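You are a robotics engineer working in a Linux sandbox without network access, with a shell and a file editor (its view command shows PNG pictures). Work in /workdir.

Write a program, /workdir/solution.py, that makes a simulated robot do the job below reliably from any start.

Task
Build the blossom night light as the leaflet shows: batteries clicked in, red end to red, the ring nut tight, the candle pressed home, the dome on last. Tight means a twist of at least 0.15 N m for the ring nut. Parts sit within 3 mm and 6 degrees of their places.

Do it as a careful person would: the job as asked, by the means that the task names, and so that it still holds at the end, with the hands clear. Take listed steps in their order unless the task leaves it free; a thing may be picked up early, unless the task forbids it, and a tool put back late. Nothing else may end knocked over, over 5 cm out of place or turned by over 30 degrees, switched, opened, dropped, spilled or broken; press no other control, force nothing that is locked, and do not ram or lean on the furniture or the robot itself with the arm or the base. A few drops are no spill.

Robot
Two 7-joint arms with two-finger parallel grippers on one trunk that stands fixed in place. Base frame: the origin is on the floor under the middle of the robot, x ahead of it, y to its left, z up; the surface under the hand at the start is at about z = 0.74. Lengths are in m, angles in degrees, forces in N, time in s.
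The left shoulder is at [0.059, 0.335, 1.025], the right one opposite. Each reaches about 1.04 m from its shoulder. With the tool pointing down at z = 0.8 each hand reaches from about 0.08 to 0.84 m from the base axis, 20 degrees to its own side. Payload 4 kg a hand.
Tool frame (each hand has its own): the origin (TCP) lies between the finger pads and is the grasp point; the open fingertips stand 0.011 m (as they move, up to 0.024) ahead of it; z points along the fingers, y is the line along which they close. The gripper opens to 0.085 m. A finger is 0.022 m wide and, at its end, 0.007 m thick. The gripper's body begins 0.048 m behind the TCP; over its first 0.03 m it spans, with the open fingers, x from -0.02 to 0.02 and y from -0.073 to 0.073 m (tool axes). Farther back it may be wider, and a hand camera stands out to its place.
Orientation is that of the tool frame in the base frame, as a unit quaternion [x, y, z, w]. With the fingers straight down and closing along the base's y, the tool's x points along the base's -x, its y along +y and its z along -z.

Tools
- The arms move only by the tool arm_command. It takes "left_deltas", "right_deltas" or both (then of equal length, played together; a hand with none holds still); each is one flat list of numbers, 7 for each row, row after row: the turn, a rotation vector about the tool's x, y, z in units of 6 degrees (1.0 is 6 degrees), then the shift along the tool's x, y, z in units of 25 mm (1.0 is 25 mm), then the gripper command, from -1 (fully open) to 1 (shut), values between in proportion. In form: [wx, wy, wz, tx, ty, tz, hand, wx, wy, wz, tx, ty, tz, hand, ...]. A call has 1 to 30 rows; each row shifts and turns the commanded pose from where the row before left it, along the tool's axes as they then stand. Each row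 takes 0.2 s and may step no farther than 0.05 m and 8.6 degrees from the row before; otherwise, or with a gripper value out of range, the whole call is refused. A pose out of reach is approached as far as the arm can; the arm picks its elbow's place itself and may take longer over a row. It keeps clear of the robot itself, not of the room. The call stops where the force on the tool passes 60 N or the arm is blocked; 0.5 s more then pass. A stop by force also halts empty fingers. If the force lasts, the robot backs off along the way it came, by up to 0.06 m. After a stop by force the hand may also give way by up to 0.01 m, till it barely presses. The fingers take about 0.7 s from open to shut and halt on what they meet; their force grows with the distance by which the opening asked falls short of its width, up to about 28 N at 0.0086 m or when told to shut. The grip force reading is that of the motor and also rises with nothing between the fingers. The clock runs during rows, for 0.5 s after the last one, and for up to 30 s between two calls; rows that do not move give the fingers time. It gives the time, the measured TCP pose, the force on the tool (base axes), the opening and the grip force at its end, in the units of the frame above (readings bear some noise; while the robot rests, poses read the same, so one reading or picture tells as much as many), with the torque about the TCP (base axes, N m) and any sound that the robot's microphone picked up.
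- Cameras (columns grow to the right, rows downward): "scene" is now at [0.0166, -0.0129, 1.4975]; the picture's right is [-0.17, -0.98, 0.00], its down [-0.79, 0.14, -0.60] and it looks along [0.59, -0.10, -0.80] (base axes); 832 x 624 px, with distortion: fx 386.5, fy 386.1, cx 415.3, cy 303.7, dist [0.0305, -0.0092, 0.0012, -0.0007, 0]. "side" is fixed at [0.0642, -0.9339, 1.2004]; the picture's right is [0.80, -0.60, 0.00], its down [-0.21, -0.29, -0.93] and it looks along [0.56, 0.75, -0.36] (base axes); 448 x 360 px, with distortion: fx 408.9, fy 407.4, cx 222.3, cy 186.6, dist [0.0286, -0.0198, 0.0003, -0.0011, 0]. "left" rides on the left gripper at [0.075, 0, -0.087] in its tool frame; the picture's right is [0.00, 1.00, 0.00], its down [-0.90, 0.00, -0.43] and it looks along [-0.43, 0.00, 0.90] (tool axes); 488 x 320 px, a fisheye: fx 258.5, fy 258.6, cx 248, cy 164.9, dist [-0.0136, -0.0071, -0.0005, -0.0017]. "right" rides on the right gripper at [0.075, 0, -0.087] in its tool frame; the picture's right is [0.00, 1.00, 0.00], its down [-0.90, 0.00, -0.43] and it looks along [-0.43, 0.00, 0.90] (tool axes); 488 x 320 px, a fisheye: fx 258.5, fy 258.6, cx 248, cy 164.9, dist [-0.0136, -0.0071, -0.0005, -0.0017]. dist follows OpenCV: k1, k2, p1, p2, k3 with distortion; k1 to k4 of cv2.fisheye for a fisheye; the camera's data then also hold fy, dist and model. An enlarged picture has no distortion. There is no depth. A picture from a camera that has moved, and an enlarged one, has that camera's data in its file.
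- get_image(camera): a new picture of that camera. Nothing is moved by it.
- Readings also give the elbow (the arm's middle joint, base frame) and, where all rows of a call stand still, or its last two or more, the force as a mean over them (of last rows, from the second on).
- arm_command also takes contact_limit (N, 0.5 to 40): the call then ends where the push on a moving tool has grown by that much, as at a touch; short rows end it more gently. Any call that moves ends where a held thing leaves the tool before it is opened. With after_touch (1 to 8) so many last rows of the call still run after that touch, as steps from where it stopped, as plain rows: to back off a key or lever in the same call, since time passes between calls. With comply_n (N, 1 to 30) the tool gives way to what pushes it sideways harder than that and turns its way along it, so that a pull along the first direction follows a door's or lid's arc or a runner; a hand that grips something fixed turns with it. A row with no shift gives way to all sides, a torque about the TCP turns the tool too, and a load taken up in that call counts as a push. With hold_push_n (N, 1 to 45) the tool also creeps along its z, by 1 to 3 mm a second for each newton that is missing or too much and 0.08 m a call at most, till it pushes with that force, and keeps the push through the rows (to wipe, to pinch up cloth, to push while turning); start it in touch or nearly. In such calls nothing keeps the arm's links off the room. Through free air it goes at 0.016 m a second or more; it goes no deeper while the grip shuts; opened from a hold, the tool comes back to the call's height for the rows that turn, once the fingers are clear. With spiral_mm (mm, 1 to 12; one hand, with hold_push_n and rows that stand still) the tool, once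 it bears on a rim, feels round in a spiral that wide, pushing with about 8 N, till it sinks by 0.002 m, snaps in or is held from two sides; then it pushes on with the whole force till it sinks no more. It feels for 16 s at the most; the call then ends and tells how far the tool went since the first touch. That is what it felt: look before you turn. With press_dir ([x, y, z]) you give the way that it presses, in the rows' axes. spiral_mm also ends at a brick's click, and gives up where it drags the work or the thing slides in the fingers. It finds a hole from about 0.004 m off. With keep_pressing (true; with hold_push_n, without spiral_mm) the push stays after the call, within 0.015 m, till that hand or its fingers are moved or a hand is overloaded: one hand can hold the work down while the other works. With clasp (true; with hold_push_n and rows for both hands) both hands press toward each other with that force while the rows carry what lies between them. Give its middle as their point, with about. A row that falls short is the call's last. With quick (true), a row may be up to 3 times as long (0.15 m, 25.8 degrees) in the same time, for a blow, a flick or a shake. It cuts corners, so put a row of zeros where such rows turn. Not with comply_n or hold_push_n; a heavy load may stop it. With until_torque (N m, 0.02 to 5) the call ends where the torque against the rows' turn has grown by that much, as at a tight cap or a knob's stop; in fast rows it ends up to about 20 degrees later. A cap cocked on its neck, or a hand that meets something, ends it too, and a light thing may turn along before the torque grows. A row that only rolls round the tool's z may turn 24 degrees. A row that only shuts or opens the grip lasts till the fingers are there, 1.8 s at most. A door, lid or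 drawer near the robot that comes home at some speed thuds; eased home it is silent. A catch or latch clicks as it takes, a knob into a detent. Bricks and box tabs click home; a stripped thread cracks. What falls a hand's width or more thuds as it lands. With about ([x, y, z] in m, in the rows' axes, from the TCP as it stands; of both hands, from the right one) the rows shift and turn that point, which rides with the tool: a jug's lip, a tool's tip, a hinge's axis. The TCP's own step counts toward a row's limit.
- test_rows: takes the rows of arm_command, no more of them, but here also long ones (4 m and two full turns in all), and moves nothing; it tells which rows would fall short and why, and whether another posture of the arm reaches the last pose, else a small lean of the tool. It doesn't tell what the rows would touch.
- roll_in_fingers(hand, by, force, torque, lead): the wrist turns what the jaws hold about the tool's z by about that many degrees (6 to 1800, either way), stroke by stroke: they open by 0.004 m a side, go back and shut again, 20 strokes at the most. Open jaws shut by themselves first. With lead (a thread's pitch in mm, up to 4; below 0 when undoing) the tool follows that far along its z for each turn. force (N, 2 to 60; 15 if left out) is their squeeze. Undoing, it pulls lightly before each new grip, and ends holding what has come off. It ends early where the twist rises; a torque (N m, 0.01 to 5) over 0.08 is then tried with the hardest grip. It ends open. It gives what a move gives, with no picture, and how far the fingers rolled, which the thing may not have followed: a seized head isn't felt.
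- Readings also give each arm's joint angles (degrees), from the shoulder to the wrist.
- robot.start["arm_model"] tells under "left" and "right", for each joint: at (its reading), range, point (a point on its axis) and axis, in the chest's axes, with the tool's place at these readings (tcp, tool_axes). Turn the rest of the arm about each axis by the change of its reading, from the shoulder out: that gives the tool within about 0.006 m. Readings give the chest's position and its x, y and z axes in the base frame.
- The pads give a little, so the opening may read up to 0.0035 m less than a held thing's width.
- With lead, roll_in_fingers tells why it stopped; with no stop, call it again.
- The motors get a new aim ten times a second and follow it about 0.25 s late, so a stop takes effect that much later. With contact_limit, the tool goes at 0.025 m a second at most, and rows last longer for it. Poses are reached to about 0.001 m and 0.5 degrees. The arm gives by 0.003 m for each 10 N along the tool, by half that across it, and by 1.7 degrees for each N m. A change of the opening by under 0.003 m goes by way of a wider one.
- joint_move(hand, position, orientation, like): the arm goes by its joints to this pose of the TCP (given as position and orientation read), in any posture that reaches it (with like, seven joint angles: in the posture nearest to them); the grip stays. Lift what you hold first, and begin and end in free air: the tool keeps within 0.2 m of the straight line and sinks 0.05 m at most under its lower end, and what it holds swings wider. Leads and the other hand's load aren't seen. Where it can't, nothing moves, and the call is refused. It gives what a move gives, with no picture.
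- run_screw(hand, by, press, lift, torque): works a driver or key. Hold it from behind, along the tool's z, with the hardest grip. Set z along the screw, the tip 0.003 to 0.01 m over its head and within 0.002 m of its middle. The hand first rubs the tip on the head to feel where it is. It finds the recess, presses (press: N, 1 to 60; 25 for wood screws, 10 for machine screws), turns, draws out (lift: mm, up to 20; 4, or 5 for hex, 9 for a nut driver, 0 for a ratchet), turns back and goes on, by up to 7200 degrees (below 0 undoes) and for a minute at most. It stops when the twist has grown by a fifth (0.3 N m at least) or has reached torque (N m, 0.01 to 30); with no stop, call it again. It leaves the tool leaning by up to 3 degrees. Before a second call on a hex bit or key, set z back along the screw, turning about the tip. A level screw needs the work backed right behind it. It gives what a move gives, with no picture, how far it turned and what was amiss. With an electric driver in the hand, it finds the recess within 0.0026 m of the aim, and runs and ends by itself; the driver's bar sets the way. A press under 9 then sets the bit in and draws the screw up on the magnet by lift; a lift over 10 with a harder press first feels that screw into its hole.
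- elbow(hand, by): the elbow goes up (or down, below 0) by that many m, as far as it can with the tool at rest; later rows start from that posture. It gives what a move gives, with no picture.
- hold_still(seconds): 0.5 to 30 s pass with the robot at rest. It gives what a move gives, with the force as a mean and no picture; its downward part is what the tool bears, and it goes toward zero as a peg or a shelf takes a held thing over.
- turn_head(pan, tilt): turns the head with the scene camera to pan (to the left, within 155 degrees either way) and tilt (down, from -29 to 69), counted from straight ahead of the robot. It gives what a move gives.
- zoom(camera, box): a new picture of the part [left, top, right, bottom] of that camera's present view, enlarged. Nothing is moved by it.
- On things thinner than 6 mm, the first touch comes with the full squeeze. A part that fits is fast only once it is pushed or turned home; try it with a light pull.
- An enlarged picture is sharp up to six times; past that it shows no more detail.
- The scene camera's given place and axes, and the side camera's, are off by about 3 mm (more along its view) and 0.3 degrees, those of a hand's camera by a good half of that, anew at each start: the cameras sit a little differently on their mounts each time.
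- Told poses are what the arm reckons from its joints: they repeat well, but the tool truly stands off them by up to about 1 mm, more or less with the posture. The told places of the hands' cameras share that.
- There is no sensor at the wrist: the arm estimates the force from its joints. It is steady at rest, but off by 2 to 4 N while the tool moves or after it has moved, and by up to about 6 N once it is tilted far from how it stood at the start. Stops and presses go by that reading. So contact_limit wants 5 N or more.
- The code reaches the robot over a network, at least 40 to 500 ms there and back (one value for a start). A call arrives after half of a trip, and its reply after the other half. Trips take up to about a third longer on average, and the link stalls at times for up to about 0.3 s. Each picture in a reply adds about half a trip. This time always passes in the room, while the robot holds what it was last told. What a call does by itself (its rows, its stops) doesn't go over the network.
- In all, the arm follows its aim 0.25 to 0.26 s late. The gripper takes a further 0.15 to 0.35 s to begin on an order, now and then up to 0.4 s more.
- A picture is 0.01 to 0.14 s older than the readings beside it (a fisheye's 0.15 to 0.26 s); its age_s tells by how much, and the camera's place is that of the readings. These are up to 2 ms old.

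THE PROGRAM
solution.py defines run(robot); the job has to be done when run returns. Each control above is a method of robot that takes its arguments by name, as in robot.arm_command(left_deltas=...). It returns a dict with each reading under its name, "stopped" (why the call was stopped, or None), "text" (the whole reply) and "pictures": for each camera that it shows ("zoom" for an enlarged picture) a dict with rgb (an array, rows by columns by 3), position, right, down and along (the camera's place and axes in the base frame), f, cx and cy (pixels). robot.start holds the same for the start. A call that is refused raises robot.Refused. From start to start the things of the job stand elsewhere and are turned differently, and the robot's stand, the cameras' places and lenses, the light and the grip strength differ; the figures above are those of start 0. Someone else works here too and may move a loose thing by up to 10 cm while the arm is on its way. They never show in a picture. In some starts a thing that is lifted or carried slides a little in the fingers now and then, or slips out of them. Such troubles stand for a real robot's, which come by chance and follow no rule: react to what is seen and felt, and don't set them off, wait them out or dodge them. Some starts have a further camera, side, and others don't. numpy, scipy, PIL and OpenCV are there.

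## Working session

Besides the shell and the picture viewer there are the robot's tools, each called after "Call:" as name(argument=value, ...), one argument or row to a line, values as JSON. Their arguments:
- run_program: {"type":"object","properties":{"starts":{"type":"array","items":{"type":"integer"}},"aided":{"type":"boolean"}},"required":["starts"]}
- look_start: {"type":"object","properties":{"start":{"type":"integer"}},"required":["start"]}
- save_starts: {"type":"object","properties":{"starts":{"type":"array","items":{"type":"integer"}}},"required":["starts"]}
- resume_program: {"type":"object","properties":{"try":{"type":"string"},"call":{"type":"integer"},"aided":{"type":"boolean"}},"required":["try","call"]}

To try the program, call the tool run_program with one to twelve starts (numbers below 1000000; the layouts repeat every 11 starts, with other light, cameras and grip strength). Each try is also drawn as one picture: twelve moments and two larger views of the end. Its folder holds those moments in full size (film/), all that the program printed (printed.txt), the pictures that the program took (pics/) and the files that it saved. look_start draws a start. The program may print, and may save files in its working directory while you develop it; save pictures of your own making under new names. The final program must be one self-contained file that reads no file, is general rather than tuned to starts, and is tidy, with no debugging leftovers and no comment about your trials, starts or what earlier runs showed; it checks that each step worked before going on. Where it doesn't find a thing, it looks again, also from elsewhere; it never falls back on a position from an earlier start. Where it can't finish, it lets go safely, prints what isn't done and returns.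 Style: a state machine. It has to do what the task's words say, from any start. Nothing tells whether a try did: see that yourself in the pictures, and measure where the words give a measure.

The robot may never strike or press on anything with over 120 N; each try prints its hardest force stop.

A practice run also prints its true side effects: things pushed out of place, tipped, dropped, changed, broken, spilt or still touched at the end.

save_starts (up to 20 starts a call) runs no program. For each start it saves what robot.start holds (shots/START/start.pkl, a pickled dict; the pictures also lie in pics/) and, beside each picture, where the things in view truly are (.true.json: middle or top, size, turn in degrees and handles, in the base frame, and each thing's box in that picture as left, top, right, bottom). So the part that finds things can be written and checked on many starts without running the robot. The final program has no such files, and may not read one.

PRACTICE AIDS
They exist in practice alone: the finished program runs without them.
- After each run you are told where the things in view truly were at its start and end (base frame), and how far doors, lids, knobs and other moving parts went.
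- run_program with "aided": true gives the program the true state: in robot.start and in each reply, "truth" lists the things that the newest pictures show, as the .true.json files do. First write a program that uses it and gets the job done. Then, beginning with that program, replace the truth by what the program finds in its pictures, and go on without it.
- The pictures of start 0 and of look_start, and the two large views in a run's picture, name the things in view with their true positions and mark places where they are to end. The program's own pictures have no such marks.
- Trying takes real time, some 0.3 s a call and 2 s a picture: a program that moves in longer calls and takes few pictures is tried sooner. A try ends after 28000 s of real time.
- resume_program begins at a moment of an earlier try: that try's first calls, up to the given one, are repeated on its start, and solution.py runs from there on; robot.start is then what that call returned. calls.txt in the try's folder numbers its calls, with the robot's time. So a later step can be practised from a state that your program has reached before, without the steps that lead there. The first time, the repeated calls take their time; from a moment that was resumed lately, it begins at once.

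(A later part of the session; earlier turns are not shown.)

View /workdir/v/a.png

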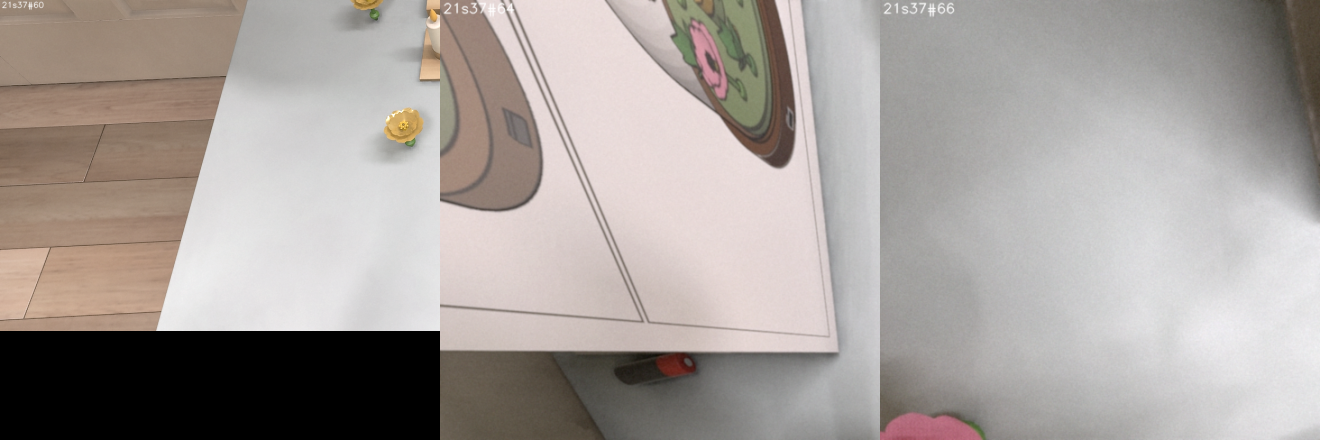

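```bash
cd /workdir; wc -l src/*; cat src/i_job.py | head -520
```

```text
   115 src/a_geom.py
    90 src/b_shapes.py
   239 src/c_vision.py
   322 src/d_find.py
   123 src/e_room.py
   286 src/f_robot.py
   180 src/g_plan.py
   328 src/h_bench.py
   521 src/i_job.py
  2204 total
# ----------------------------------------------------------------------------------------------------- the job

NUT_START, NUT_SEAT, THREAD_PITCH = 56.5 * MM, 52 * MM, 1.5 * MM
CANDLE_SEAT = 52.5 * MM
# Where a pick or the dome is tried round the aim (mm): toward the hand's camera and sideways.
PROBES = ((0, 0), (2, 0), (-2, 0), (0, 2), (0, -2), (4, 0), (-4, 0))


class State(enum.Enum):
    PREPARE = 'finding the parts'
    BATTERIES = 'clicking in the batteries'
    DECK = 'setting the deck on the base'
    NUT = 'setting the ring nut on the post'
    TIGHTEN = 'tightening the ring nut'
    CANDLE = 'pressing the candle home'
    LEAVES = 'planting the leaves'
    BLOSSOMS = 'planting the blossoms'
    INSPECT = 'checking the picks'
    DOME = 'setting the dome on'
    DONE = 'done'


class Job(Bench):
    """The steps of the leaflet, one state each."""

    MAX_HITCHES = 8  # in a row, with no further part fitted

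    def __init__(self, robot):
        super().__init__(robot)
        self.troubles = (Hitch, robot.Refused, ValueError, cv2.error)
        self.screwed = 0.0
        self.plan = None
        self.setbacks = 0

    def run(self):
        steps = {
            State.PREPARE: self.prepare, State.BATTERIES: self.fit_battery, State.DECK: self.fit_deck,
            State.NUT: self.fit_nut, State.TIGHTEN: self.tighten, State.CANDLE: self.fit_candle,
            State.LEAVES: self.fit_leaf, State.BLOSSOMS: self.fit_blossom, State.INSPECT: self.inspect,
            State.DOME: self.fit_dome,
        }
        state, hitches, troubled, most_fitted = State.PREPARE, 0, False, 0
        while state is not State.DONE and hitches <= self.MAX_HITCHES:
            try:
                if troubled:
                    self.recover()
                state, troubled = steps[state](), False
            except self.troubles as trouble:
                print(f'While {state.value}: {trouble}')
                hitches, troubled = hitches + 1, True
            if len(self.fitted) > most_fitted:
                hitches, most_fitted = 0, len(self.fitted)
        self.finish()
        states = list(State)
        undone = [left.value for left in states[states.index(state):-1]]
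        print('Not done: ' + ', '.join(undone) + '.' if undone else 'The night light is built.')

    def recover(self):
        """Gets the hands clear and looks at the table again. A part that keeps failing is laid down for a new grip."""
        for arm in self.arms:
            self.withdraw(arm)
        self.survey()
        self.setbacks += 1
        for arm in self.arms:
            if arm.held and self.setbacks > 1:
                self.lay_down(arm)
                self.survey()
        if not any(arm.held for arm in self.arms):
            self.clear_lamp()

    def clear_lamp(self):
        """Takes parts that have fallen onto the lamp off it, after the picks that stand in the way of that."""
        for thing in [t for t in self.loose if t.lying and norm(flat(t.middle - self.lamp.p)) < 0.08]:
            while not self.fetch(thing, self.table_stops(thing)):
                self.unplant_near(thing)
            self.rest_at_stop(self.plan)

    def unplant_near(self, fallen):
        """Moves the planted pick that is nearest to a fallen part to the rack."""
        planted = {slot: Thing(t.kind, self.lamp @ t.pose) for slot, t in self.fitted.items() if t.kind in PICKS}
        for slot in sorted(planted, key=lambda slot: norm(flat(planted[slot].middle - fallen.middle)))[:3]:
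            home = self.fitted.pop(slot)
            self.loose.append(planted[slot])
            if self.fetch(planted[slot], self.rack_stops(planted[slot])):
                return self.rest_at_stop(self.plan)
            self.fitted[slot] = home
            self.loose.pop()
        raise Hitch(f'no hand can get at the {fallen.kind} on the lamp')

    def finish(self):
        for arm in self.arms:
            try:
                self.withdraw(arm)
                if arm.held:
                    self.lay_down(arm)
                self.park(arm)
            except self.troubles as trouble:
                print(f'While clearing the {arm.name} hand: {trouble}')

    @staticmethod
    def withdraw(arm):
        if not arm.held and arm.asked < arm.opening - 2 * MM:
            arm.release()
        if arm.pose.p[2] < 0.93:
            with contextlib.suppress(Hitch):
                arm.lift(0.06)

    def lay_down(self, arm):
        """Sets what a hand holds on a free spot of the table."""
        part = arm.pose @ arm.held.pose
        lowest = Thing(arm.held.kind, part).lowest
        spots = self.free_spots(0.1 if arm.held.kind in ('deck', 'dome') else 0.06) or self.free_spots(0.04)
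        for spot in sorted(spots, key=lambda spot: norm(spot - vec(0.5, 0.15 * arm.side, TABLE))):
            facing = heading(spot - arm.shoulder) - heading(arm.pose.R[:, 0])
            tool = arm.pose.turned(turn(Z, facing), part.p) + level(spot - part.p, TABLE - lowest)
            if standing_cost(arm, tool, (arm.opening + 7 * MM,), Z * 0.04, self.room()) is not None:
                self.go(arm, tool + Z * 0.04)
                self.lower(arm, tool, 0.015, past=3 * MM)
                self.let_go(arm)
                return
        raise Hitch(f'there is no room to lay the {arm.held.kind} down')

    # ---- getting a part to where it goes

    def free_spots(self, radius):
        room, disc = self.room(), lathe((2, radius / MM - 25), (2, radius / MM / 3))
        return [spot for spot in self.bare_spots(radius, 0.03) if room.clearance(spot + disc) > 25 * MM]

    def rack_stops(self, thing):
        """The free holes of the rack in which a pick can wait for a better grip or for the other hand."""
        if thing.kind not in PICKS or 'rack' not in self.boards:
            return []
        rack, shoulder = self.boards['rack'], self.nearest_arm(self.lamp.p).shoulder
        others = [other for other in self.loose if other is not thing or not thing.lying]
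        return [Place('rack', Pose(hole - Z * PICK_DEPTH), True, 52, cost=8 * norm(rack(hole) - shoulder))
                for hole in RACK_HOLES if all(norm(flat(other.middle - rack(hole))) > 0.045 for other in others)]

    def table_stops(self, thing):
        """Places on the table where a part can wait, the most promising first."""
        if not thing.lying and thing.kind != 'nut':
            return []
        rotation = turn(Y, 95 if thing.inverted else MARKS[thing.kind].lean)
        corners = np.vstack(pieces_of(thing.kind, Pose(np.zeros(3), rotation)))
        centred = Pose(-level((corners.min(0) + corners.max(0)) / 2, corners[:, 2].min()), rotation)
        chosen = []
        for spot in sorted(self.free_spots(0.065) or self.free_spots(0.045), key=lambda spot: norm(spot - X * 0.45)):
            if len(chosen) < 4 and all(norm(spot - other) > 0.08 for other in chosen):
                chosen.append(spot)
        return [Place('room', upright(spot, yaw) @ centred, not thing.lying, 60)
                for spot in chosen for yaw in ((180, 0, 90, 270) if thing.lying else (0,))]

    def plan_for(self, thing, places, arms, stay=None):
        """The best way to get a part to one of the places, or to a stop from which it gets there more easily."""
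        room = self.room(without=thing)

        def best(part, goals, hands=self.arms, near=None):
            return best_plan(part, goals, hands, self.frames, room, near)

        def resting_at(stop):
            return settled(Thing(thing.kind, self.frames[stop.frame] @ stop.pose))

        def route(part, hands=self.arms, near=None):
            """The whole cost and the first leg of the way, straight or by the rack."""
            direct = best(part, places, hands, near)
            cost = direct.cost if direct else np.inf
            holes = self.rack_stops(thing) if cost > 9 else []
            while holes and (leg := best(part, holes, hands, near)):
                onward = best(resting_at(leg.place), places)
                if onward:
                    return (cost, direct) if cost < leg.cost + onward.cost else (leg.cost + onward.cost, leg)
                holes.remove(leg.place)
            return cost, direct

        if not places or places[0].frame != 'lamp':
            return best(thing, places, arms, stay) if places else None
        total, plan = route(thing, arms, stay)
        for stop in self.table_stops(thing) if total > 28 else []:
            first = best(thing, [stop], arms, stay)
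            rest = route(resting_at(stop))[0] if first else np.inf
            if rest < np.inf:
                return first if first.cost + rest < total else plan
        return plan

    def bring(self, places_by_kind):
        """Gets a part into a hand that can set it at one of the places for its kind. Returns the plan for that."""
        for _ in range(5):
            if not any(arm.held for arm in self.arms):
                self.take(places_by_kind)
            if self.plan.place.frame == 'lamp':
                return self.plan
            self.rest_at_stop(self.plan)
        raise Hitch('the part does not get to the lamp')

    def take(self, places_by_kind):
        if not any(thing.kind in places_by_kind for thing in self.loose):
            self.survey()
        if not any(thing.kind in places_by_kind for thing in self.loose):
            self.search(list(places_by_kind))
        owner = self.nearest_arm(self.lamp.p)
        things = sorted((thing for thing in self.loose if thing.kind in places_by_kind),
                        key=lambda t: norm(t.middle - owner.shoulder) + t.lying * (t.kind in PICKS))
        if not any(self.fetch(thing, places_by_kind[thing.kind]) for thing in things):
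            raise Hitch('no hand can get at the part')

    def fetch(self, thing, places):
        """Measures a part and grips it for its way to one of the places. Returns False where there is no such way."""
        plan = self.plan_for(thing, places, self.arms)
        if plan is None and not thing.measured:
            self.measure_from_above(thing)
            plan = self.plan_for(thing, places, self.arms)
        for _ in range(2 if plan else 0):
            arm = plan.arm
            self.measure(arm, thing, plan.take + Z * 0.035 + plan.take.axis * -0.025)
            plan = self.plan_for(thing, places, [arm], plan.take) or self.plan_for(thing, places, self.arms)
            if plan is None or plan.arm is arm:
                break
        if plan:
            self.grip(thing, plan)
        return plan is not None

    def grip(self, thing, plan):
        arm, grasp = plan.arm, plan.grasp
        arm.asked = grasp.opening
        self.go(arm, plan.take + jaws_up(plan.take) * 0.035, without=thing)
        if arm.move(plan.take, contact_limit=8) and norm(arm.pose.p - plan.take.p) > 2 * MM:
            raise Hitch(f'the hand met something on its way down to the {thing.kind}')
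        arm.grip(0)
        if not -5 * MM < arm.opening - grasp.width < 3.5 * MM:
            raise Hitch(f'the fingers did not close on the {thing.kind}')
        self.loose.remove(thing)
        arm.held, grasp.closed, self.plan, self.setbacks = grasp, arm.opening, plan, 0
        self.dome_taken |= thing.kind == 'dome'
        if thing.kind in PICKS and not thing.lying:
            grasp.pose = arm.pose.inverse() @ thing.pose
        else:
            grasp.pose = grasp.pose + (plan.take.p[2] - arm.pose.p[2]) * (Z @ arm.pose.R)
        self.watch_load(arm, 'gripped')
        arm.lift(0.045)

    def put_pose(self, plan):
        """The tool pose that sets the part, as it now sits in the fingers, at its place."""
        frame, held = self.frames[plan.place.frame], plan.arm.held.pose
        goal, rotation = frame @ plan.place.pose, (frame @ plan.put).R
        if plan.grasp.kind == 'deck':
            rotation = goal.R @ held.R.T
        rotation = swing(rotation @ held.axis, goal.axis) @ rotation
        return Pose(goal.p - rotation @ held.p, rotation)

    def approach(self, plan, height, since='carried'):
        """Carries the part over its place and measures both there. Returns the tool pose that sets it down."""
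        arm, place, large = plan.arm, plan.place, plan.grasp.kind in ('deck', 'dome')
        if large and not self.glance_at_lamp(arm):
            self.park(arm)
            self.glance_at_lamp(arm)
        self.go(arm, self.put_pose(plan) + Z * height)
        if place.frame == 'lamp':
            self.watch_lamp(arm, 0 if large else 10)
        elif place.frame == 'rack':
            self.watch_rack(arm, self.boards['rack'](place.pose.p))
        view = self.watch_load(arm, since)
        tool = self.put_pose(plan)
        if view and plan.grasp.kind in PICKS and place.frame != 'room':
            hole = self.frames[place.frame](place.pose.p) + Z * PICK_DEPTH
            for pixel in hole_pixels(view, [hole])[1]:
                offset = view.at_height(pixel, hole[2]) - hole
                tool += offset * (norm(offset) < 5 * MM)
        return tool

    @staticmethod
    def lower(arm, tool, clear, limit=6, past=0.0, step=0.004):
        """Comes down to a tool pose from a height over it, stopping at a touch. Returns the height that is left."""
        arm.sounds = ''
        if arm.move(tool + Z * clear, contact_limit=10) and not arm.pose.is_near(tool + Z * clear, 2 * MM, 2):
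            raise Hitch(f'the {arm.held.kind} met something on its way down')
        arm.move(tool + -Z * past, step, contact_limit=limit)
        return arm.pose.p[2] - tool.p[2]

    @staticmethod
    def press_home(arm, pushes):
        """Presses harder and harder until the part snaps in. Returns whether it did."""
        for force, spiral in pushes:
            if 'snap' not in arm.sounds:
                arm.press(force, spiral)
        return 'snap' in arm.sounds

    @staticmethod
    def let_go(arm, rise=0.05):
        part = arm.pose @ arm.held.pose
        arm.release()
        arm.lift(rise)
        return part

    def rest_at_stop(self, plan):
        if plan.place.frame == 'rack':
            part = self.plant(plan)
        else:
            if self.lower(plan.arm, self.approach(plan, 0.03), 0.008, past=MM) > 6 * MM:
                raise Hitch('something is in the way on the table')
            part = self.let_go(plan.arm)
        self.loose.append(settled(Thing(plan.grasp.kind, part)))

    def probe(self, arm, tool, probes=PROBES):
        """Lowers a pick into its hole or the dome round the deck, trying round the aim where it meets the surface.
        Returns whether it went down."""
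        forward = unit(flat(tool.R[:, 0]))
        for along, beside in probes:
            aim = tool + (forward * along + cross(Z, forward) * beside) * MM
            left = self.lower(arm, aim, PICK_DEPTH + 4 * MM, limit=5, past=2 * MM, step=1.5 * MM)
            if 2 * MM < left < 6.5 * MM:
                arm.move(aim + -Z * 2 * MM, 1.5 * MM, contact_limit=6)
            if arm.pose.p[2] - tool.p[2] < 3 * MM:
                return True
            arm.shift(Z * (tool.p[2] + PICK_DEPTH + 4 * MM - arm.pose.p[2]))
        return False

    def plant(self, plan):
        """Sticks a pick into its hole and lets go. Returns the pick's pose."""
        arm = plan.arm
        for since in ('carried', 'pushed', 'pushed'):
            tool = self.approach(plan, 0.04) if since == 'carried' else None
            if arm.held.blindness and (tool is None or arm.load_has_slid):
                self.sight_axis(arm)
                tool = self.approach(plan, 0.04, 'sighted')
            sank = self.probe(arm, tool or self.approach(plan, 0.04, since))
            if sank and (self.watch_load(arm, 'pushed') or since != 'carried'):
                part, goal = arm.pose @ arm.held.pose, self.frames[plan.place.frame] @ plan.place.pose
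                if part.tilt < 12 and norm(part.p - goal.p) < 7 * MM:
                    self.let_go(arm)
                    return goal.turned(turn(Z, part.yaw - goal.yaw))
            arm.lift(0.025)
        raise Hitch(f'the {plan.grasp.kind} pick does not find its hole')

    def sits(self, view, thing, within=4 * MM):
        """Whether a picture shows a fitted part in its place."""
        pose = self.lamp @ thing.pose
        others = [piece for other in self.built if other.kind in PICKS + ('candle',)
                  and norm(other.pose.p - pose.p) > 5 * MM for piece in hull_of(other.kind, other.pose)]
        seen, score = fit([Match(thing.kind, view, pose, hidden=others)], pose, resting_freedoms(thing.kind, pose))
        return score > 0.35 and norm(seen.p - pose.p) < within

    @contextlib.contextmanager
    def on_trial(self, slot, thing):
        """Counts a part as fitted unless the checks that follow find otherwise."""
        self.fitted[slot] = thing
        try:
            yield
        except Hitch:
            del self.fitted[slot]
            raise

    # ---- the states

    def prepare(self):
        self.calibrate()
        return State.BATTERIES

    def fit_battery(self):
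        places = [Place('lamp', Pose(holder, turn(X, -90)), False, 21, slot=('battery', i))
                  for i, holder in enumerate(HOLDERS) if ('battery', i) not in self.fitted]
        if not places:
            return State.DECK
        plan = self.bring({'battery': places})
        arm = plan.arm
        for since, along in (('carried', 0), ('pushed', -MM), ('pushed', MM)):
            tool = self.approach(plan, 0.06, since) + self.lamp.R @ Y * along
            left = self.lower(arm, tool, 0.016, limit=12, past=8 * MM)
            if self.press_home(arm, [(20, 0)] if left < 10 * MM else []):
                self.let_go(arm, 0.07)
                self.fitted[plan.place.slot] = Thing('battery', plan.place.pose)
                self.watch_lamp(arm)
                return State.BATTERIES
            arm.lift(0.04)
        raise Hitch('the battery does not click in')

    def fit_deck(self):
        place = Place('lamp', Pose(Z * RIM_TOP), False, 9, drop=0.05)
        plan = self.bring({'deck': [place]})
        arm = plan.arm
        tool = self.approach(plan, 0.05)
        if self.lower(arm, tool, 0.04, past=6 * MM) > 0.025:
            arm.press(10, spiral=4)
        for angle in (3, -6, 9, -12):
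            if 2.5 * MM < arm.pose.p[2] - tool.p[2] < 0.025:
                arm.shift(Z * 5 * MM)
                arm.move(arm.pose.turned(turn(Z, angle), self.lamp.p))
                arm.shift(Z * (tool.p[2] - 6 * MM - arm.pose.p[2]), 0.004, contact_limit=6)
        if not -4 * MM < arm.pose.p[2] - tool.p[2] < 2.5 * MM:
            raise Hitch('the deck does not come to rest on the base')
        self.let_go(arm, 0.08)
        with self.on_trial('deck', Thing('deck', place.pose)):
            self.watch_lamp(arm)
        return State.NUT

    def fit_nut(self):
        plan = self.bring({'nut': [Place('lamp', Pose(Z * NUT_START), True, 1)]})
        arm = plan.arm
        tool = self.approach(plan, 0.04)
        if self.lower(arm, tool, 0.013, past=MM) > 4 * MM:
            arm.press(10, spiral=3)
        if arm.pose.p[2] - tool.p[2] > 4 * MM:
            raise Hitch('the ring nut does not go over the post')
        arm.release(14 * MM)
        self.fitted['nut'], self.screwed = Thing('nut', Pose(Z * NUT_SEAT)), 0.0
        return State.TIGHTEN

    def tighten(self):
        """Screws the nut down. It is tight when the whole lamp, pressed to the table, starts to turn with it, which
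        takes about twice the twist that is asked for."""
        if 'nut' not in self.fitted:
            return State.NUT
        arm = self.plan.arm
        width, stroke = GRIPS['nut'][1] * MM, 300
        arm.asked = width + 14 * MM
        if norm(flat(arm.pose.p - self.lamp.p)) > 0.01 or arm.pose.p[2] > TABLE + 0.1:
            self.go(arm, self.viewpoint(arm, self.lamp.p, 0.14))
        self.watch_lamp(arm)
        while self.screwed < 2200:
            height = max(NUT_START - THREAD_PITCH * self.screwed / 360, NUT_SEAT) + 3 * MM + tip(width)
            over = Pose(self.lamp.p + Z * height, tool_rotation(heading(arm.pose.R[:, 0])))
            arm.move(over, contact_limit=10 if arm.pose.p[2] > over.p[2] + 5 * MM else None)
            arm.command(arm.rolling(arm.pose, -30 * round((arm.roll + stroke / 2) / 30)) or [arm.pose])
            arm.grip(0)
            if abs(arm.opening - width) > 3 * MM:
                if not self.screwed:
                    del self.fitted['nut']
                raise Hitch('the fingers did not close on the ring nut')
            arm.shift(-Z * 1.5 * MM)
            yaw, turned = self.lamp.yaw, 0
            while turned < stroke:
                step = min(stroke - turned, max(15, 720 - self.screwed))
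                arm.command(arm.rolling(arm.pose, step, advance=THREAD_PITCH * step / 360))
                turned, self.screwed = turned + step, self.screwed + step
                self.watch_lamp(arm, 20)
                if wrap(yaw - self.lamp.yaw) > 8:
                    arm.release(14 * MM)
                    arm.lift(0.06)
                    return State.CANDLE
            arm.release(14 * MM)
        self.screwed = 720
        raise Hitch('the ring nut does not get tight')

    def fit_candle(self):
        place = Place('lamp', Pose(Z * CANDLE_SEAT), True, 48)
        plan = self.bring({'candle': [place]})
        arm = plan.arm
        for since in ('carried', 'sighted', 'pushed'):
            if since == 'sighted':
                self.sight_axis(arm)
            tool = self.approach(plan, 0.04, since)
            self.lower(arm, tool, 0.017, past=3 * MM)
            self.press_home(arm, [(15, 3)])
            if 'snap' in arm.sounds or arm.pose.p[2] - tool.p[2] < 7 * MM:
                break
            arm.lift(0.03)
        else:
            raise Hitch('the candle does not find the hole in the post')
        # Once in the post, the candle is never pulled back: it would take the lamp along.
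        snapped = self.press_home(arm, [(20, 0), (26, 0), (35, 0)])
        self.let_go(arm, 0.07)
        if not snapped:
            raise Hitch('the candle does not snap home')
        self.fitted['candle'] = Thing('candle', place.pose)
        return State.LEAVES

    def fit_pick(self, kinds):
        """Plants one more pick of these kinds. Returns False when their holes are all filled."""
        places = {}
        for i, (hole, kind) in enumerate(zip(DECK_HOLES, DECK_PATTERN)):
            if kind in kinds and ('pick', i) not in self.fitted:
                place = Place('lamp', Pose(hole + Z * (RIM_TOP - PICK_DEPTH)), True, 45, slot=('pick', i))
                places.setdefault(kind, []).append(place)
        if places:
            plan = self.bring(places)
            pose = self.plant(plan)
            thing = Thing(plan.grasp.kind, self.lamp.inverse() @ pose)
            with self.on_trial(plan.place.slot, thing):
                if not self.sits(self.watch_lamp(plan.arm), thing):
                    raise Hitch(f'the {thing.kind} pick does not stand in its hole')
        return bool(places)

    def fit_leaf(self):
        return State.LEAVES if self.fit_pick(('leaf',)) else State.BLOSSOMS

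    def fit_blossom(self):
        return State.BLOSSOMS if self.fit_pick(('leaf',)) or self.fit_pick(BLOSSOMS) else State.INSPECT

    def inspect(self):
        doubtful = [slot for slot, thing in self.fitted.items() if thing.kind in PICKS]
        if len(doubtful) < len(DECK_HOLES):
            return State.LEAVES
        arm = self.plan.arm
        arm.asked = 0.085
        for angle in (0, 100, -100):
            self.go(arm, self.viewpoint(arm, self.lamp.p, 0.2, heading(self.lamp.p - arm.shoulder) + angle))
            view = self.watch_lamp(arm)
            doubtful = [slot for slot in doubtful if not self.sits(view, self.fitted[slot])]
            if not doubtful:
                return State.DOME
        for slot in doubtful:
            del self.fitted[slot]
        raise Hitch('not every pick stands in its hole')

    def fit_dome(self):
        place = Place('lamp', Pose(Z * RIM_TOP), True, 33, drop=0.125)
        plan = self.bring({'dome': [place]})
        arm = plan.arm
        tool = self.approach(plan, 0.125)
        if self.lower(arm, tool + Z * 0.02, 0.085, limit=5) > 3 * MM or not self.probe(arm, tool, PROBES[:5]):
            arm.lift(0.125)
            raise Hitch('the dome does not go down')
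        dome = Thing('dome', self.let_go(arm, 0.06))
        self.loose.append(dome)
        self.measure(arm, dome, arm.pose)
        self.watch_lamp(arm, 0)
        if norm(dome.pose.p - self.lamp(place.pose.p)) > 6 * MM or dome.pose.tilt > 6:
            raise Hitch('the dome does not sit on the base')
        return State.DONE


def run(robot):
```

```bash
cd /workdir; cat src/f_robot.py src/g_plan.py
```

```text
# -------------------------------------------------------------------------------------------- arms and cameras

class Hitch(Exception):
    """A step did not go as planned."""


class Camera:
    """One camera with its colour balance and the correction of its place on its mount."""

    def __init__(self, robot, name, picture, mount=lambda: Pose(np.zeros(3)), hides=list):
        self.robot, self.name, self.mount, self.hides = robot, name, mount, hides
        self.fisheye = picture.get('model') == 'fisheye'
        self.error = Pose(np.zeros(3))
        self.nominal = View(picture['rgb'], mount().inverse() @ self.told(picture), picture['f'],
                            [picture['cx'], picture['cy']])
        self.balance = np.ones(3, np.float32)

    @staticmethod
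    def told(picture):
        axes = np.column_stack([picture[axis] for axis in ('right', 'down', 'along')])
        return Pose(np.array(picture['position'], float), Rotation.from_matrix(axes).as_matrix())

    def balance_on(self, views, spots):
        """Takes the commonest pale tint that the views show at spots of the table for grey, from these views on."""
        samples = []
        for view in views:
            columns, rows = view.project(spots[view.shows(spots)]).astype(int).T
            samples += list(blur(view.rgb, 2)[rows, columns][~view.outline(view.hidden, 8)[rows, columns]])
        tints = np.array([sample / sample[1] for sample in samples
                          if max(0.15, 0.7 * sample.max()) < sample.min() and max(sample * self.balance) < 0.96])
        if len(tints) > 20:
            commonest = max(tints[::5], key=lambda tint: np.sum(np.abs(tints - tint).max(1) < 0.012))
            tint = tints[np.abs(tints - commonest).max(1) < 0.02].mean(0)
            self.balance *= tint
            for view in views:
                view.rgb /= tint

    def pixels(self, points):
        """About where points are in the camera's whole picture."""
        local = (self.mount() @ self.nominal.pose).inverse()(points)
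        off_axis = np.maximum(np.hypot(local[..., :1], local[..., 1:2]), 1e-9)
        angle = np.arctan2(off_axis, local[..., 2:])
        spread = angle if self.fisheye else np.tan(np.minimum(angle, 1.5))
        return self.nominal.centre + self.nominal.focal * spread * local[..., :2] / off_axis

    def look(self, point, radius):
        """An enlarged picture of the surroundings of a point."""
        width, height = self.nominal.size
        half = self.nominal.focal * np.arctan2(radius, norm(point - (self.mount() @ self.nominal.pose).p))
        half = np.minimum(vec(half * (1 if self.fisheye else width / height), half), (width / 2, height / 2))
        middle = np.clip(self.pixels(point), half, (width, height) - half)
        box = [int(edge) for edge in (*(middle - half), *(middle + half))]
        picture = self.robot.zoom(camera=self.name, box=box)['pictures']['zoom']
        rgb = np.maximum(picture['rgb'], 1).astype(np.float32) / 255 / self.balance
        view = View(rgb, self.told(picture), picture['f'], [picture['cx'], picture['cy']])
        view.mount, view.told, view.hidden = self.mount(), view.pose, self.hides()
        view.pose = self.corrected(view, self.error)
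        return view

    def corrected(self, view, error):
        frame = view.mount @ self.nominal.pose
        return frame @ error @ frame.inverse() @ view.told

    def calibrate(self, sightings, target=None):
        """Finds the mount's error from (view, points, pixels) triples. With a target, the points are in its frame
        and its place on the table is found as well and returned."""
        def unpack(values):
            error = Pose(values[:3] * 2 * MM, cv2.Rodrigues(np.radians(values[3:6] * 0.25))[0])
            place = target.turned(turn(Z, values[8])) + flat(values[6:8] * 5 * MM) if target else Pose(np.zeros(3))
            return error, place

        def misfit(values):
            error, place = unpack(values)
            errors = [values]
            for view, points, pixels in sightings:
                view.pose = self.corrected(view, error)
                scale = norm(place(points).mean(0) - view.pose.p) / view.focal / (0.3 * MM)
                errors.append((view.project(place(points)) - pixels).ravel() * scale)
            return np.concatenate(errors)

        values = optimize.least_squares(misfit, np.zeros(9), loss='soft_l1').x
        if np.median(np.abs(misfit(values)[9:])) > 4 or np.abs(values[:6]).max() > 8:
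            raise Hitch(f'the pictures of the {self.name} camera do not agree')
        self.error, place = unpack(values)
        return place


class Arm:
    """One arm: where it can go, and moving it there."""

    ROLL_LIMIT = 150
    EASY_POSTURE = (-40, 25, 0, 85, 0, 70, 0)

    def __init__(self, robot, name, readings):
        self.robot, self.name, self.readings = robot, name, readings
        self.side = 1 if name == 'left' else -1
        model = robot.start['arm_model'][name]
        joints = np.array(model['point'])
        self.shoulder = robot.start['chest position'] + joints[1] @ np.array(robot.start['chest axes'])
        self.upper, self.fore = norm(joints[3] - joints[1]), norm(joints[5] - joints[3])
        self.hand = norm(model['tcp'] - joints[5])
        self.asked = 0.085
        self.held = None
        self.sounds = ''
        picture = robot.start.get('pictures', {}).get(name) or robot.get_image(camera=name)['pictures'][name]
        self.camera = Camera(robot, name, picture, lambda: self.pose, lambda: self.fingers)

    @property
    def pose(self):
        return Pose(np.array(self.readings[self.name + '_position']),
                    Rotation.from_quat(self.readings[self.name + '_orientation']).as_matrix())

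    @property
    def opening(self):
        return self.readings[self.name + '_opening']

    @property
    def roll(self):
        return self.side * self.readings[self.name + '_joint angles'][6]

    @property
    def tangled(self):
        """Whether the upper arm has swung past the vertical, which winds up the shoulder."""
        swivel, lean = self.readings[self.name + '_joint angles'][:2]
        return abs(swivel) > 110 or lean < 0

    @property
    def fingers(self):
        return [self.pose(piece) for piece in finger_pieces(self.opening + (2 * MM if self.held else 0))]

    @property
    def load(self):
        return hull_of(self.held.kind, self.pose @ self.held.pose) if self.held else []

    @property
    def load_has_slid(self):
        return abs(self.opening - self.held.closed) > 0.4 * MM

    def slack(self, pose):
        """How much farther the wrist could be from the shoulder."""
        return self.upper + self.fore - norm(pose.p - pose.axis * self.hand - self.shoulder)

    def forearm(self, pose):
        span = pose.p - pose.axis * self.hand - self.shoulder
        length = min(norm(span), self.upper + self.fore - MM)
        along = (self.upper ** 2 - self.fore ** 2 + length ** 2) / (2 * length)
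        outward = turn(span, -20 * self.side) @ unit(cross(cross(span, Z), span))
        return unit(unit(span) * (length - along) - outward * np.sqrt(max(self.upper ** 2 - along ** 2, 0)))

    def roll_at(self, pose):
        """About the angle of the last joint at a pose, counted about the tool's z."""
        return wrap(90 - heading(cross(pose.axis, self.forearm(pose)) @ pose.R))

    def comfort(self, pose):
        """A cost for standing at a pose, or None where the arm cannot."""
        slack = self.slack(pose)
        if not 6 * MM < slack < 0.45:
            return None
        forearm, roll = self.forearm(pose), abs(self.roll_at(pose))
        bent_down = cross(forearm, pose.axis) @ cross(Z, forearm) > 0
        if roll > self.ROLL_LIMIT or not bent_down or not 28 < between(forearm, pose.axis) < 110:
            return None
        return max(0, 1 - slack / 0.025) + max(0, roll - 120) / 40

    def pulled_in(self, pose):
        """The pose, drawn level toward the shoulder or with the wrist unbent as far as is needed to reach it."""
        for _ in range(60):
            forearm = self.forearm(pose)
            if self.slack(pose) < 8 * MM:
                pose = pose + unit(flat(self.shoulder - pose.p + pose.axis * self.hand)) * 5 * MM
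            elif between(forearm, pose.axis) > 113:
                pose = pose.turned(turn(cross(pose.axis, forearm), 1))
            else:
                break
        return pose

    def command(self, poses, **options):
        """Moves the tool through poses, one row each. Returns why it stopped early, or None."""
        options = {name: value for name, value in options.items() if value}
        grip = float(np.clip(1 - 2 * self.asked / 0.085, -1, 1))
        steps = [a.inverse() @ b for a, b in zip([self.pose] + poses, poses)]
        rows = [[*np.degrees(cv2.Rodrigues(step.R)[0].ravel()) / 6, *step.p / 0.025, grip] for step in steps]
        for first in range(0, len(rows), 30):
            deltas = {self.name + '_deltas': [float(value) for row in rows[first:first + 30] for value in row]}
            reply = self.robot.arm_command(**deltas, **options)
            self.readings.update(reply)
            self.sounds += ' '.join(line for line in reply['text'].split('\n') if 'heard' in line)
            if self.held and (self.opening < self.held.width - 8 * MM or 'left the tool' in reply['text']):
                lost, self.held = self.held, None
                raise Hitch(f'the {lost.kind} left the fingers')
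            if reply['stopped'] or 'out of reach' in reply['text']:
                return reply['stopped'] or 'out of reach'
        return None

    def line(self, start, end, step):
        """Rows along a straight line."""
        spin = cv2.Rodrigues(end.R @ start.R.T)[0].ravel()
        count = max(1, int(np.ceil(max(norm(end.p - start.p) / step, np.degrees(norm(spin)) / 8))))
        return [start.turned(cv2.Rodrigues(spin * k)[0]) + (end.p - start.p) * k
                for k in np.arange(1, count + 1) / count]

    def rolling(self, start, angle, step=23.0, advance=0.0):
        """Rows that roll the tool about its own z."""
        count = int(np.ceil(abs(angle) / step))
        return [start.turned(turn(start.axis, angle * k)) + start.axis * advance * k
                for k in np.arange(1, count + 1) / max(count, 1)]

    def sweep(self, start, end, step):
        """Rows from one pose to another that roll the way round which the last joint allows."""
        def base(k):
            return start.turned(turn(cross(start.axis, end.axis) + 1e-9, k * lean)) + (end.p - start.p) * k

        lean = between(start.axis, end.axis)
        drift = np.unwrap(np.radians([self.roll_at(base(k)) for k in np.linspace(0, 1, 8)]))
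        arrival = self.roll + np.degrees(drift[-1] - drift[0])
        spin = heading(end.R[:, 0] @ base(1).R)
        spin += 360 * round((self.roll_at(end) - arrival - spin) / 360)
        count = max(1, int(np.ceil(max(norm(end.p - start.p) / step, lean / 6))))
        during = np.clip(spin, *vec(-1, 1) * count * np.sqrt(8.2 ** 2 - (lean / count) ** 2))
        before = spin - during if abs(self.roll) > abs(self.roll_at(end)) else 0
        rows = self.rolling(start, before)
        rows += [base(k).turned(turn(base(k).axis, before + during * k)) for k in np.arange(1, count + 1) / count]
        return rows + self.rolling(rows[-1], spin - during - before)

    def travel(self, target, room):
        """Goes to a pose over the top of whatever is in the way."""
        start = self.pose
        points = np.vstack([outside(round(opening, 3)) for opening in {max(self.asked, self.opening), self.opening}])
        if self.held:
            points = np.vstack([points] + pieces_of(self.held.kind, self.held.pose))
        wanted = 8 * MM + min(0.25 * norm(flat(target.p - start.p)), 17 * MM)
        for height in np.arange(max(start.p[2], target.p[2]), 1.25, 0.015):
            rise, fall = (self.pulled_in(Pose(level(pose.p, height), pose.R)) for pose in (start, target))
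            route = self.sweep(rise, fall, 0.035 if self.held else 0.048)
            if all(room.clearance(pose(points)) > wanted for pose in [rise] + route):
                break
        else:
            raise Hitch('no free way for the hand')
        rows = route if rise.is_near(start, 0.1 * MM, 0.05) else self.line(start, rise, 0.025) + [rise] + route
        if not fall.is_near(target, 0.1 * MM, 0.05):
            rows += [fall] + self.line(fall, target, 0.025)
        stopped = self.command(rows)
        if not stopped and not self.pose.is_near(target, 2.5 * MM, 2):
            stopped = self.move(target)
        if stopped or not self.pose.is_near(target, 4 * MM, 4):
            raise Hitch(f'the {self.name} arm did not get where it was sent ({stopped})')

    def untangle(self, target):
        self.readings.update(self.robot.joint_move(
            hand=self.name, position=target.p.tolist(), orientation=Rotation.from_matrix(target.R).as_quat().tolist(),
            like=list(self.EASY_POSTURE)))

    def clear_sight(self, eye, point):
        """Raises the elbow if it is in the way of a camera's sight of a point."""
        if norm(cross(self.readings[self.name + '_elbow'] - eye, unit(point - eye))) < 0.11:
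            self.readings.update(self.robot.elbow(hand=self.name, by=0.06))

    def move(self, target, step=0.02, **options):
        return self.command(self.line(self.pose, target, step), **options)

    def shift(self, offset, step=0.02, **options):
        return self.move(self.pose + offset, step, **options)

    def lift(self, height):
        """Goes straight up, gently at first, and inward only where the reach demands it."""
        clear = self.pose + Z * min(height, 0.02)
        rows = self.line(self.pose, clear, 0.007)
        if height > 0.02:
            rows += self.line(clear, self.pulled_in(self.pose + Z * height), 0.02)
        if self.command(rows):
            raise Hitch(f'the {self.name} hand could not rise')

    def grip(self, opening):
        self.asked = opening
        self.command([self.pose])

    def release(self, extra=7 * MM):
        self.held = None
        self.grip(min(self.opening + extra, 0.085))

    def press(self, force, spiral=0):
        """Pushes straight down, feeling round for a hole if a spiral's width is given."""
        down = [float(value) for value in -Z @ self.pose.R]
        self.command([self.pose] * (2 if spiral else 8), hold_push_n=force, press_dir=down, spiral_mm=spiral)


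# ---------------------------------------------------------------------------------------------------- planning

# Where along its axis a part is gripped, its width there, and how far the fingertips may reach past that point (mm).
GRIPS = {
    'leaf': (42, 29, (12,)), 'pink': (49, 40, (12, 6)), 'yellow': (49, 40, (12, 6)), 'candle': (52, 21, (10,)),
    'battery': (0, 14, (4,)), 'nut': (7, 31.5, (4,)), 'deck': (17, 32, (5,)), 'dome': (145, 27, (11,)),
}
PITCHES = sorted(range(-56, 57, 8), key=abs)


@dataclass
class Grasp:
    """A part in the fingers: its pose and the gripped point in the tool frame, its width, and the opening before and
    after the grip."""
    kind: str
    pose: Pose
    point: np.ndarray
    width: float
    opening: float
    closed: float = 0.0

    @property
    def blindness(self):
        """From 0 to 1, how much of a pick's stem its head hides from the hand's camera."""
        aside = between(HAND_CAMERA - self.pose.p, self.pose.axis)
        return float(np.clip((32 - aside) / 9, 0, 1)) * (self.kind in PICKS)


@dataclass(eq=False)
class Place:
    """Where a part may go: a pose on the lamp, on the rack or in the room, whether any turn about the vertical will
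    do, how far the tool may lean there and over what height it has to come straight down."""
    frame: str
    pose: Pose
    any_turn: bool
    lean: float
    drop: float = 0.035
    cost: float = 0.0
    slot: object = None


@dataclass
class Plan:
    """Who takes a part with which tool pose, and the tool pose at its place, in that place's frame."""
    cost: float
    arm: Arm
    take: Pose
    grasp: Grasp
    place: Place
    put: Pose


@dataclass
class Way:
    """A way to set the jaws on a part: its cost, the camera's heading, the gripped height and width, the room to spare
    (mm), the tool's roll about the part's axis, and how far the closing jaws turn the part."""
    cost: float
    facing: float
    height: float
    width: float
    spare: float = 14
    roll: float = 0
    skew: float = 0


def ways_to_grip(thing):
    height, width, _ = GRIPS[thing.kind]
    if not thing.lying:
        return [Way(0, facing, height, width) for facing in range(0, 360, 15)]
    if thing.inverted:
        return [Way(0, facing, 12, 12, 10) for facing in range(0, 360, 15)]
    ways = []
    for facing in (heading(thing.pose.axis), heading(-thing.pose.axis)):
        ways += [Way(0, facing, height, width)]
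        ways += [Way(0.5 + (roll / 9) ** 2, facing, height, width, 8, roll) for roll in (0, 9, -9, 18, -18)]
        if thing.kind == 'battery':
            ways += [Way(1 + (skew / 25) ** 2, facing + skew, height, width, 12 + (skew / 8.5) ** 2, skew=skew)
                     for skew in (15, -15, 30, -30, 45, -45)]
            ways += [Way(3, facing + 90, 0, 50, 12)]
        elif thing.kind in PICKS:
            ways += [Way(6, facing, 12, 12, 10)]
    return ways


def grasps(thing, pitch):
    """(cost, tool pose, grasp) for each way of gripping a part with the tool at a pitch. Over a low part, a leaning
    finger grips near its lower corner so as to stay off the floor."""
    depths, floor = GRIPS[thing.kind][2], max(thing.lowest, TABLE)
    for way, depth in itertools.product(ways_to_grip(thing), depths):
        point = thing.pose(Z * way.height * MM)
        gripped = thing.pose.turned(turn(Z, way.skew), point)
        rotation = turn(thing.pose.axis, way.roll) if thing.lying else swing(Z, thing.pose.axis)
        rotation = rotation @ tool_rotation(way.facing, pitch)
        opening = (way.width + way.spare) * MM
        slope_x, slope_y, slope_z = np.abs(rotation[2])
        headroom = point[2] - floor - 1.5 * MM - (opening / 2 + 7.5 * MM) * slope_y
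        inset = np.clip((headroom - 3 * MM * slope_z) / max(slope_x, 1e-6), 4 * MM, FINGER_WIDTH / 2)
        reach = min(depth * MM, (headroom - inset * slope_x) / slope_z)
        if reach > (5 if thing.kind in PICKS and way.height > 20 else 1.5) * MM:
            local = vec((inset - FINGER_WIDTH / 2) * np.sign(rotation[2, 0]), 0, tip(way.width * MM) - reach)
            tool = Pose(point - rotation @ local, rotation)
            if thing.kind == 'battery':
                # The fingers have to fit between the clips at the ends of its holder.
                tool += flat(rotation[:, 0]) * local[0]
            grasp = Grasp(thing.kind, tool.inverse() @ gripped, local, way.width * MM, opening)
            shallowness = (1 - reach / MM / depths[0]) * (thing.kind in PICKS)
            yield way.cost + 1.4 * shallowness + grasp.blindness, tool, grasp


def jaws_up(tool):
    """The steepest way up that keeps a part midway between the fingers."""
    return unit(Z - tool.R[:, 1] * tool.R[2, 1])


def standing_cost(arm, tool, openings, rise, room):
    """What it costs an arm to come down to a tool pose and work its fingers there, or None where it cannot."""
    if arm.slack(tool + rise) < 6 * MM:
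        return None
    costs = [arm.comfort(tool), arm.comfort(tool + rise)]
    if None in costs:
        return None
    clear = min(room.hand_clearance(tool, opening) for opening in openings)
    if norm(flat(rise)) > MM:
        clear = min(clear, room.hand_clearance(tool + rise, max(openings)))
    if clear < -2 * MM:
        return None
    return max(costs) + 3 * max(0, 1 - clear / 0.008) ** 2 + 0.3 * max(0, 1 - clear / 0.03) + 20 * (clear < MM)


def put_poses(place, frame, grasp):
    """Tool poses that bring a gripped part to a place."""
    goal = frame @ place.pose
    tool = goal @ grasp.pose.inverse()
    if goal.tilt > 30:
        local = tool.axis @ goal.R
        plumb = heading(-Z @ goal.R) - heading(local)
        tools = [tool.turned(turn(goal.axis, plumb + roll), goal.p) for roll in (0, 6, -6, 12, -12)]
        return [tool for tool in tools if between(tool.axis, -Z) <= place.lean]
    if between(tool.axis, -Z) > place.lean:
        return []
    if not place.any_turn:
        return [tool]
    step = 6 if place.frame == 'lamp' and grasp.kind in PICKS else 15 if place.frame != 'room' else 30
    return [tool.turned(turn(Z, facing - heading(tool.R[:, 1])), goal.p) for facing in np.arange(0, 360, step)]


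def best_plan(thing, places, arms, frames, room, stay=None):
    """The best way to get a part to one of the places, or None. With stay, takes near that tool pose are preferred."""
    found, bound, cheapest = None, np.inf, min(place.cost for place in places)
    for pitch, arm in itertools.product(PITCHES, arms):
        leaning = (pitch / 16) ** 2 + cheapest
        if leaning > bound or (not thing.lying and abs(pitch) > max(place.lean for place in places)):
            continue
        takes = []
        for cost, tool, grasp in grasps(thing, pitch):
            standing = None if leaning + cost > bound else standing_cost(
                arm, tool, (grasp.opening, grasp.width), jaws_up(tool) * 0.025, room)
            if standing is not None:
                rolling = abs(arm.roll_at(tool) - arm.roll) / (500 if stay is None else 60)
                takes.append((leaning + cost + standing + rolling + (0 if stay is None else
                              between(tool.axis, stay.axis) / 30), tool, grasp))
        tried = set()
        for (cost, tool, grasp), place in itertools.product(sorted(takes, key=lambda take: take[0]), places):
            key = (id(place), *np.round(grasp.pose.p, 3), *np.round(grasp.pose.axis, 2))
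            cost += place.cost - cheapest
            if (place.any_turn and key in tried) or cost > bound:
                continue
            if place.frame != 'room' and grasp.width != GRIPS[thing.kind][1] * MM:
                continue
            tried.add(key)
            for put in put_poses(place, frames[place.frame], grasp):
                total = cost + (between(put.axis, -Z) / 16) ** 2
                standing = None if total > bound else standing_cost(
                    arm, put, (grasp.width, grasp.width + 5 * MM), Z * place.drop, room)
                total += np.inf if standing is None else standing + abs(arm.roll_at(put) - arm.roll_at(tool)) / 500
                if total < bound:
                    found, bound = Plan(total, arm, tool, grasp, place, frames[place.frame].inverse() @ put), total
    return found
```

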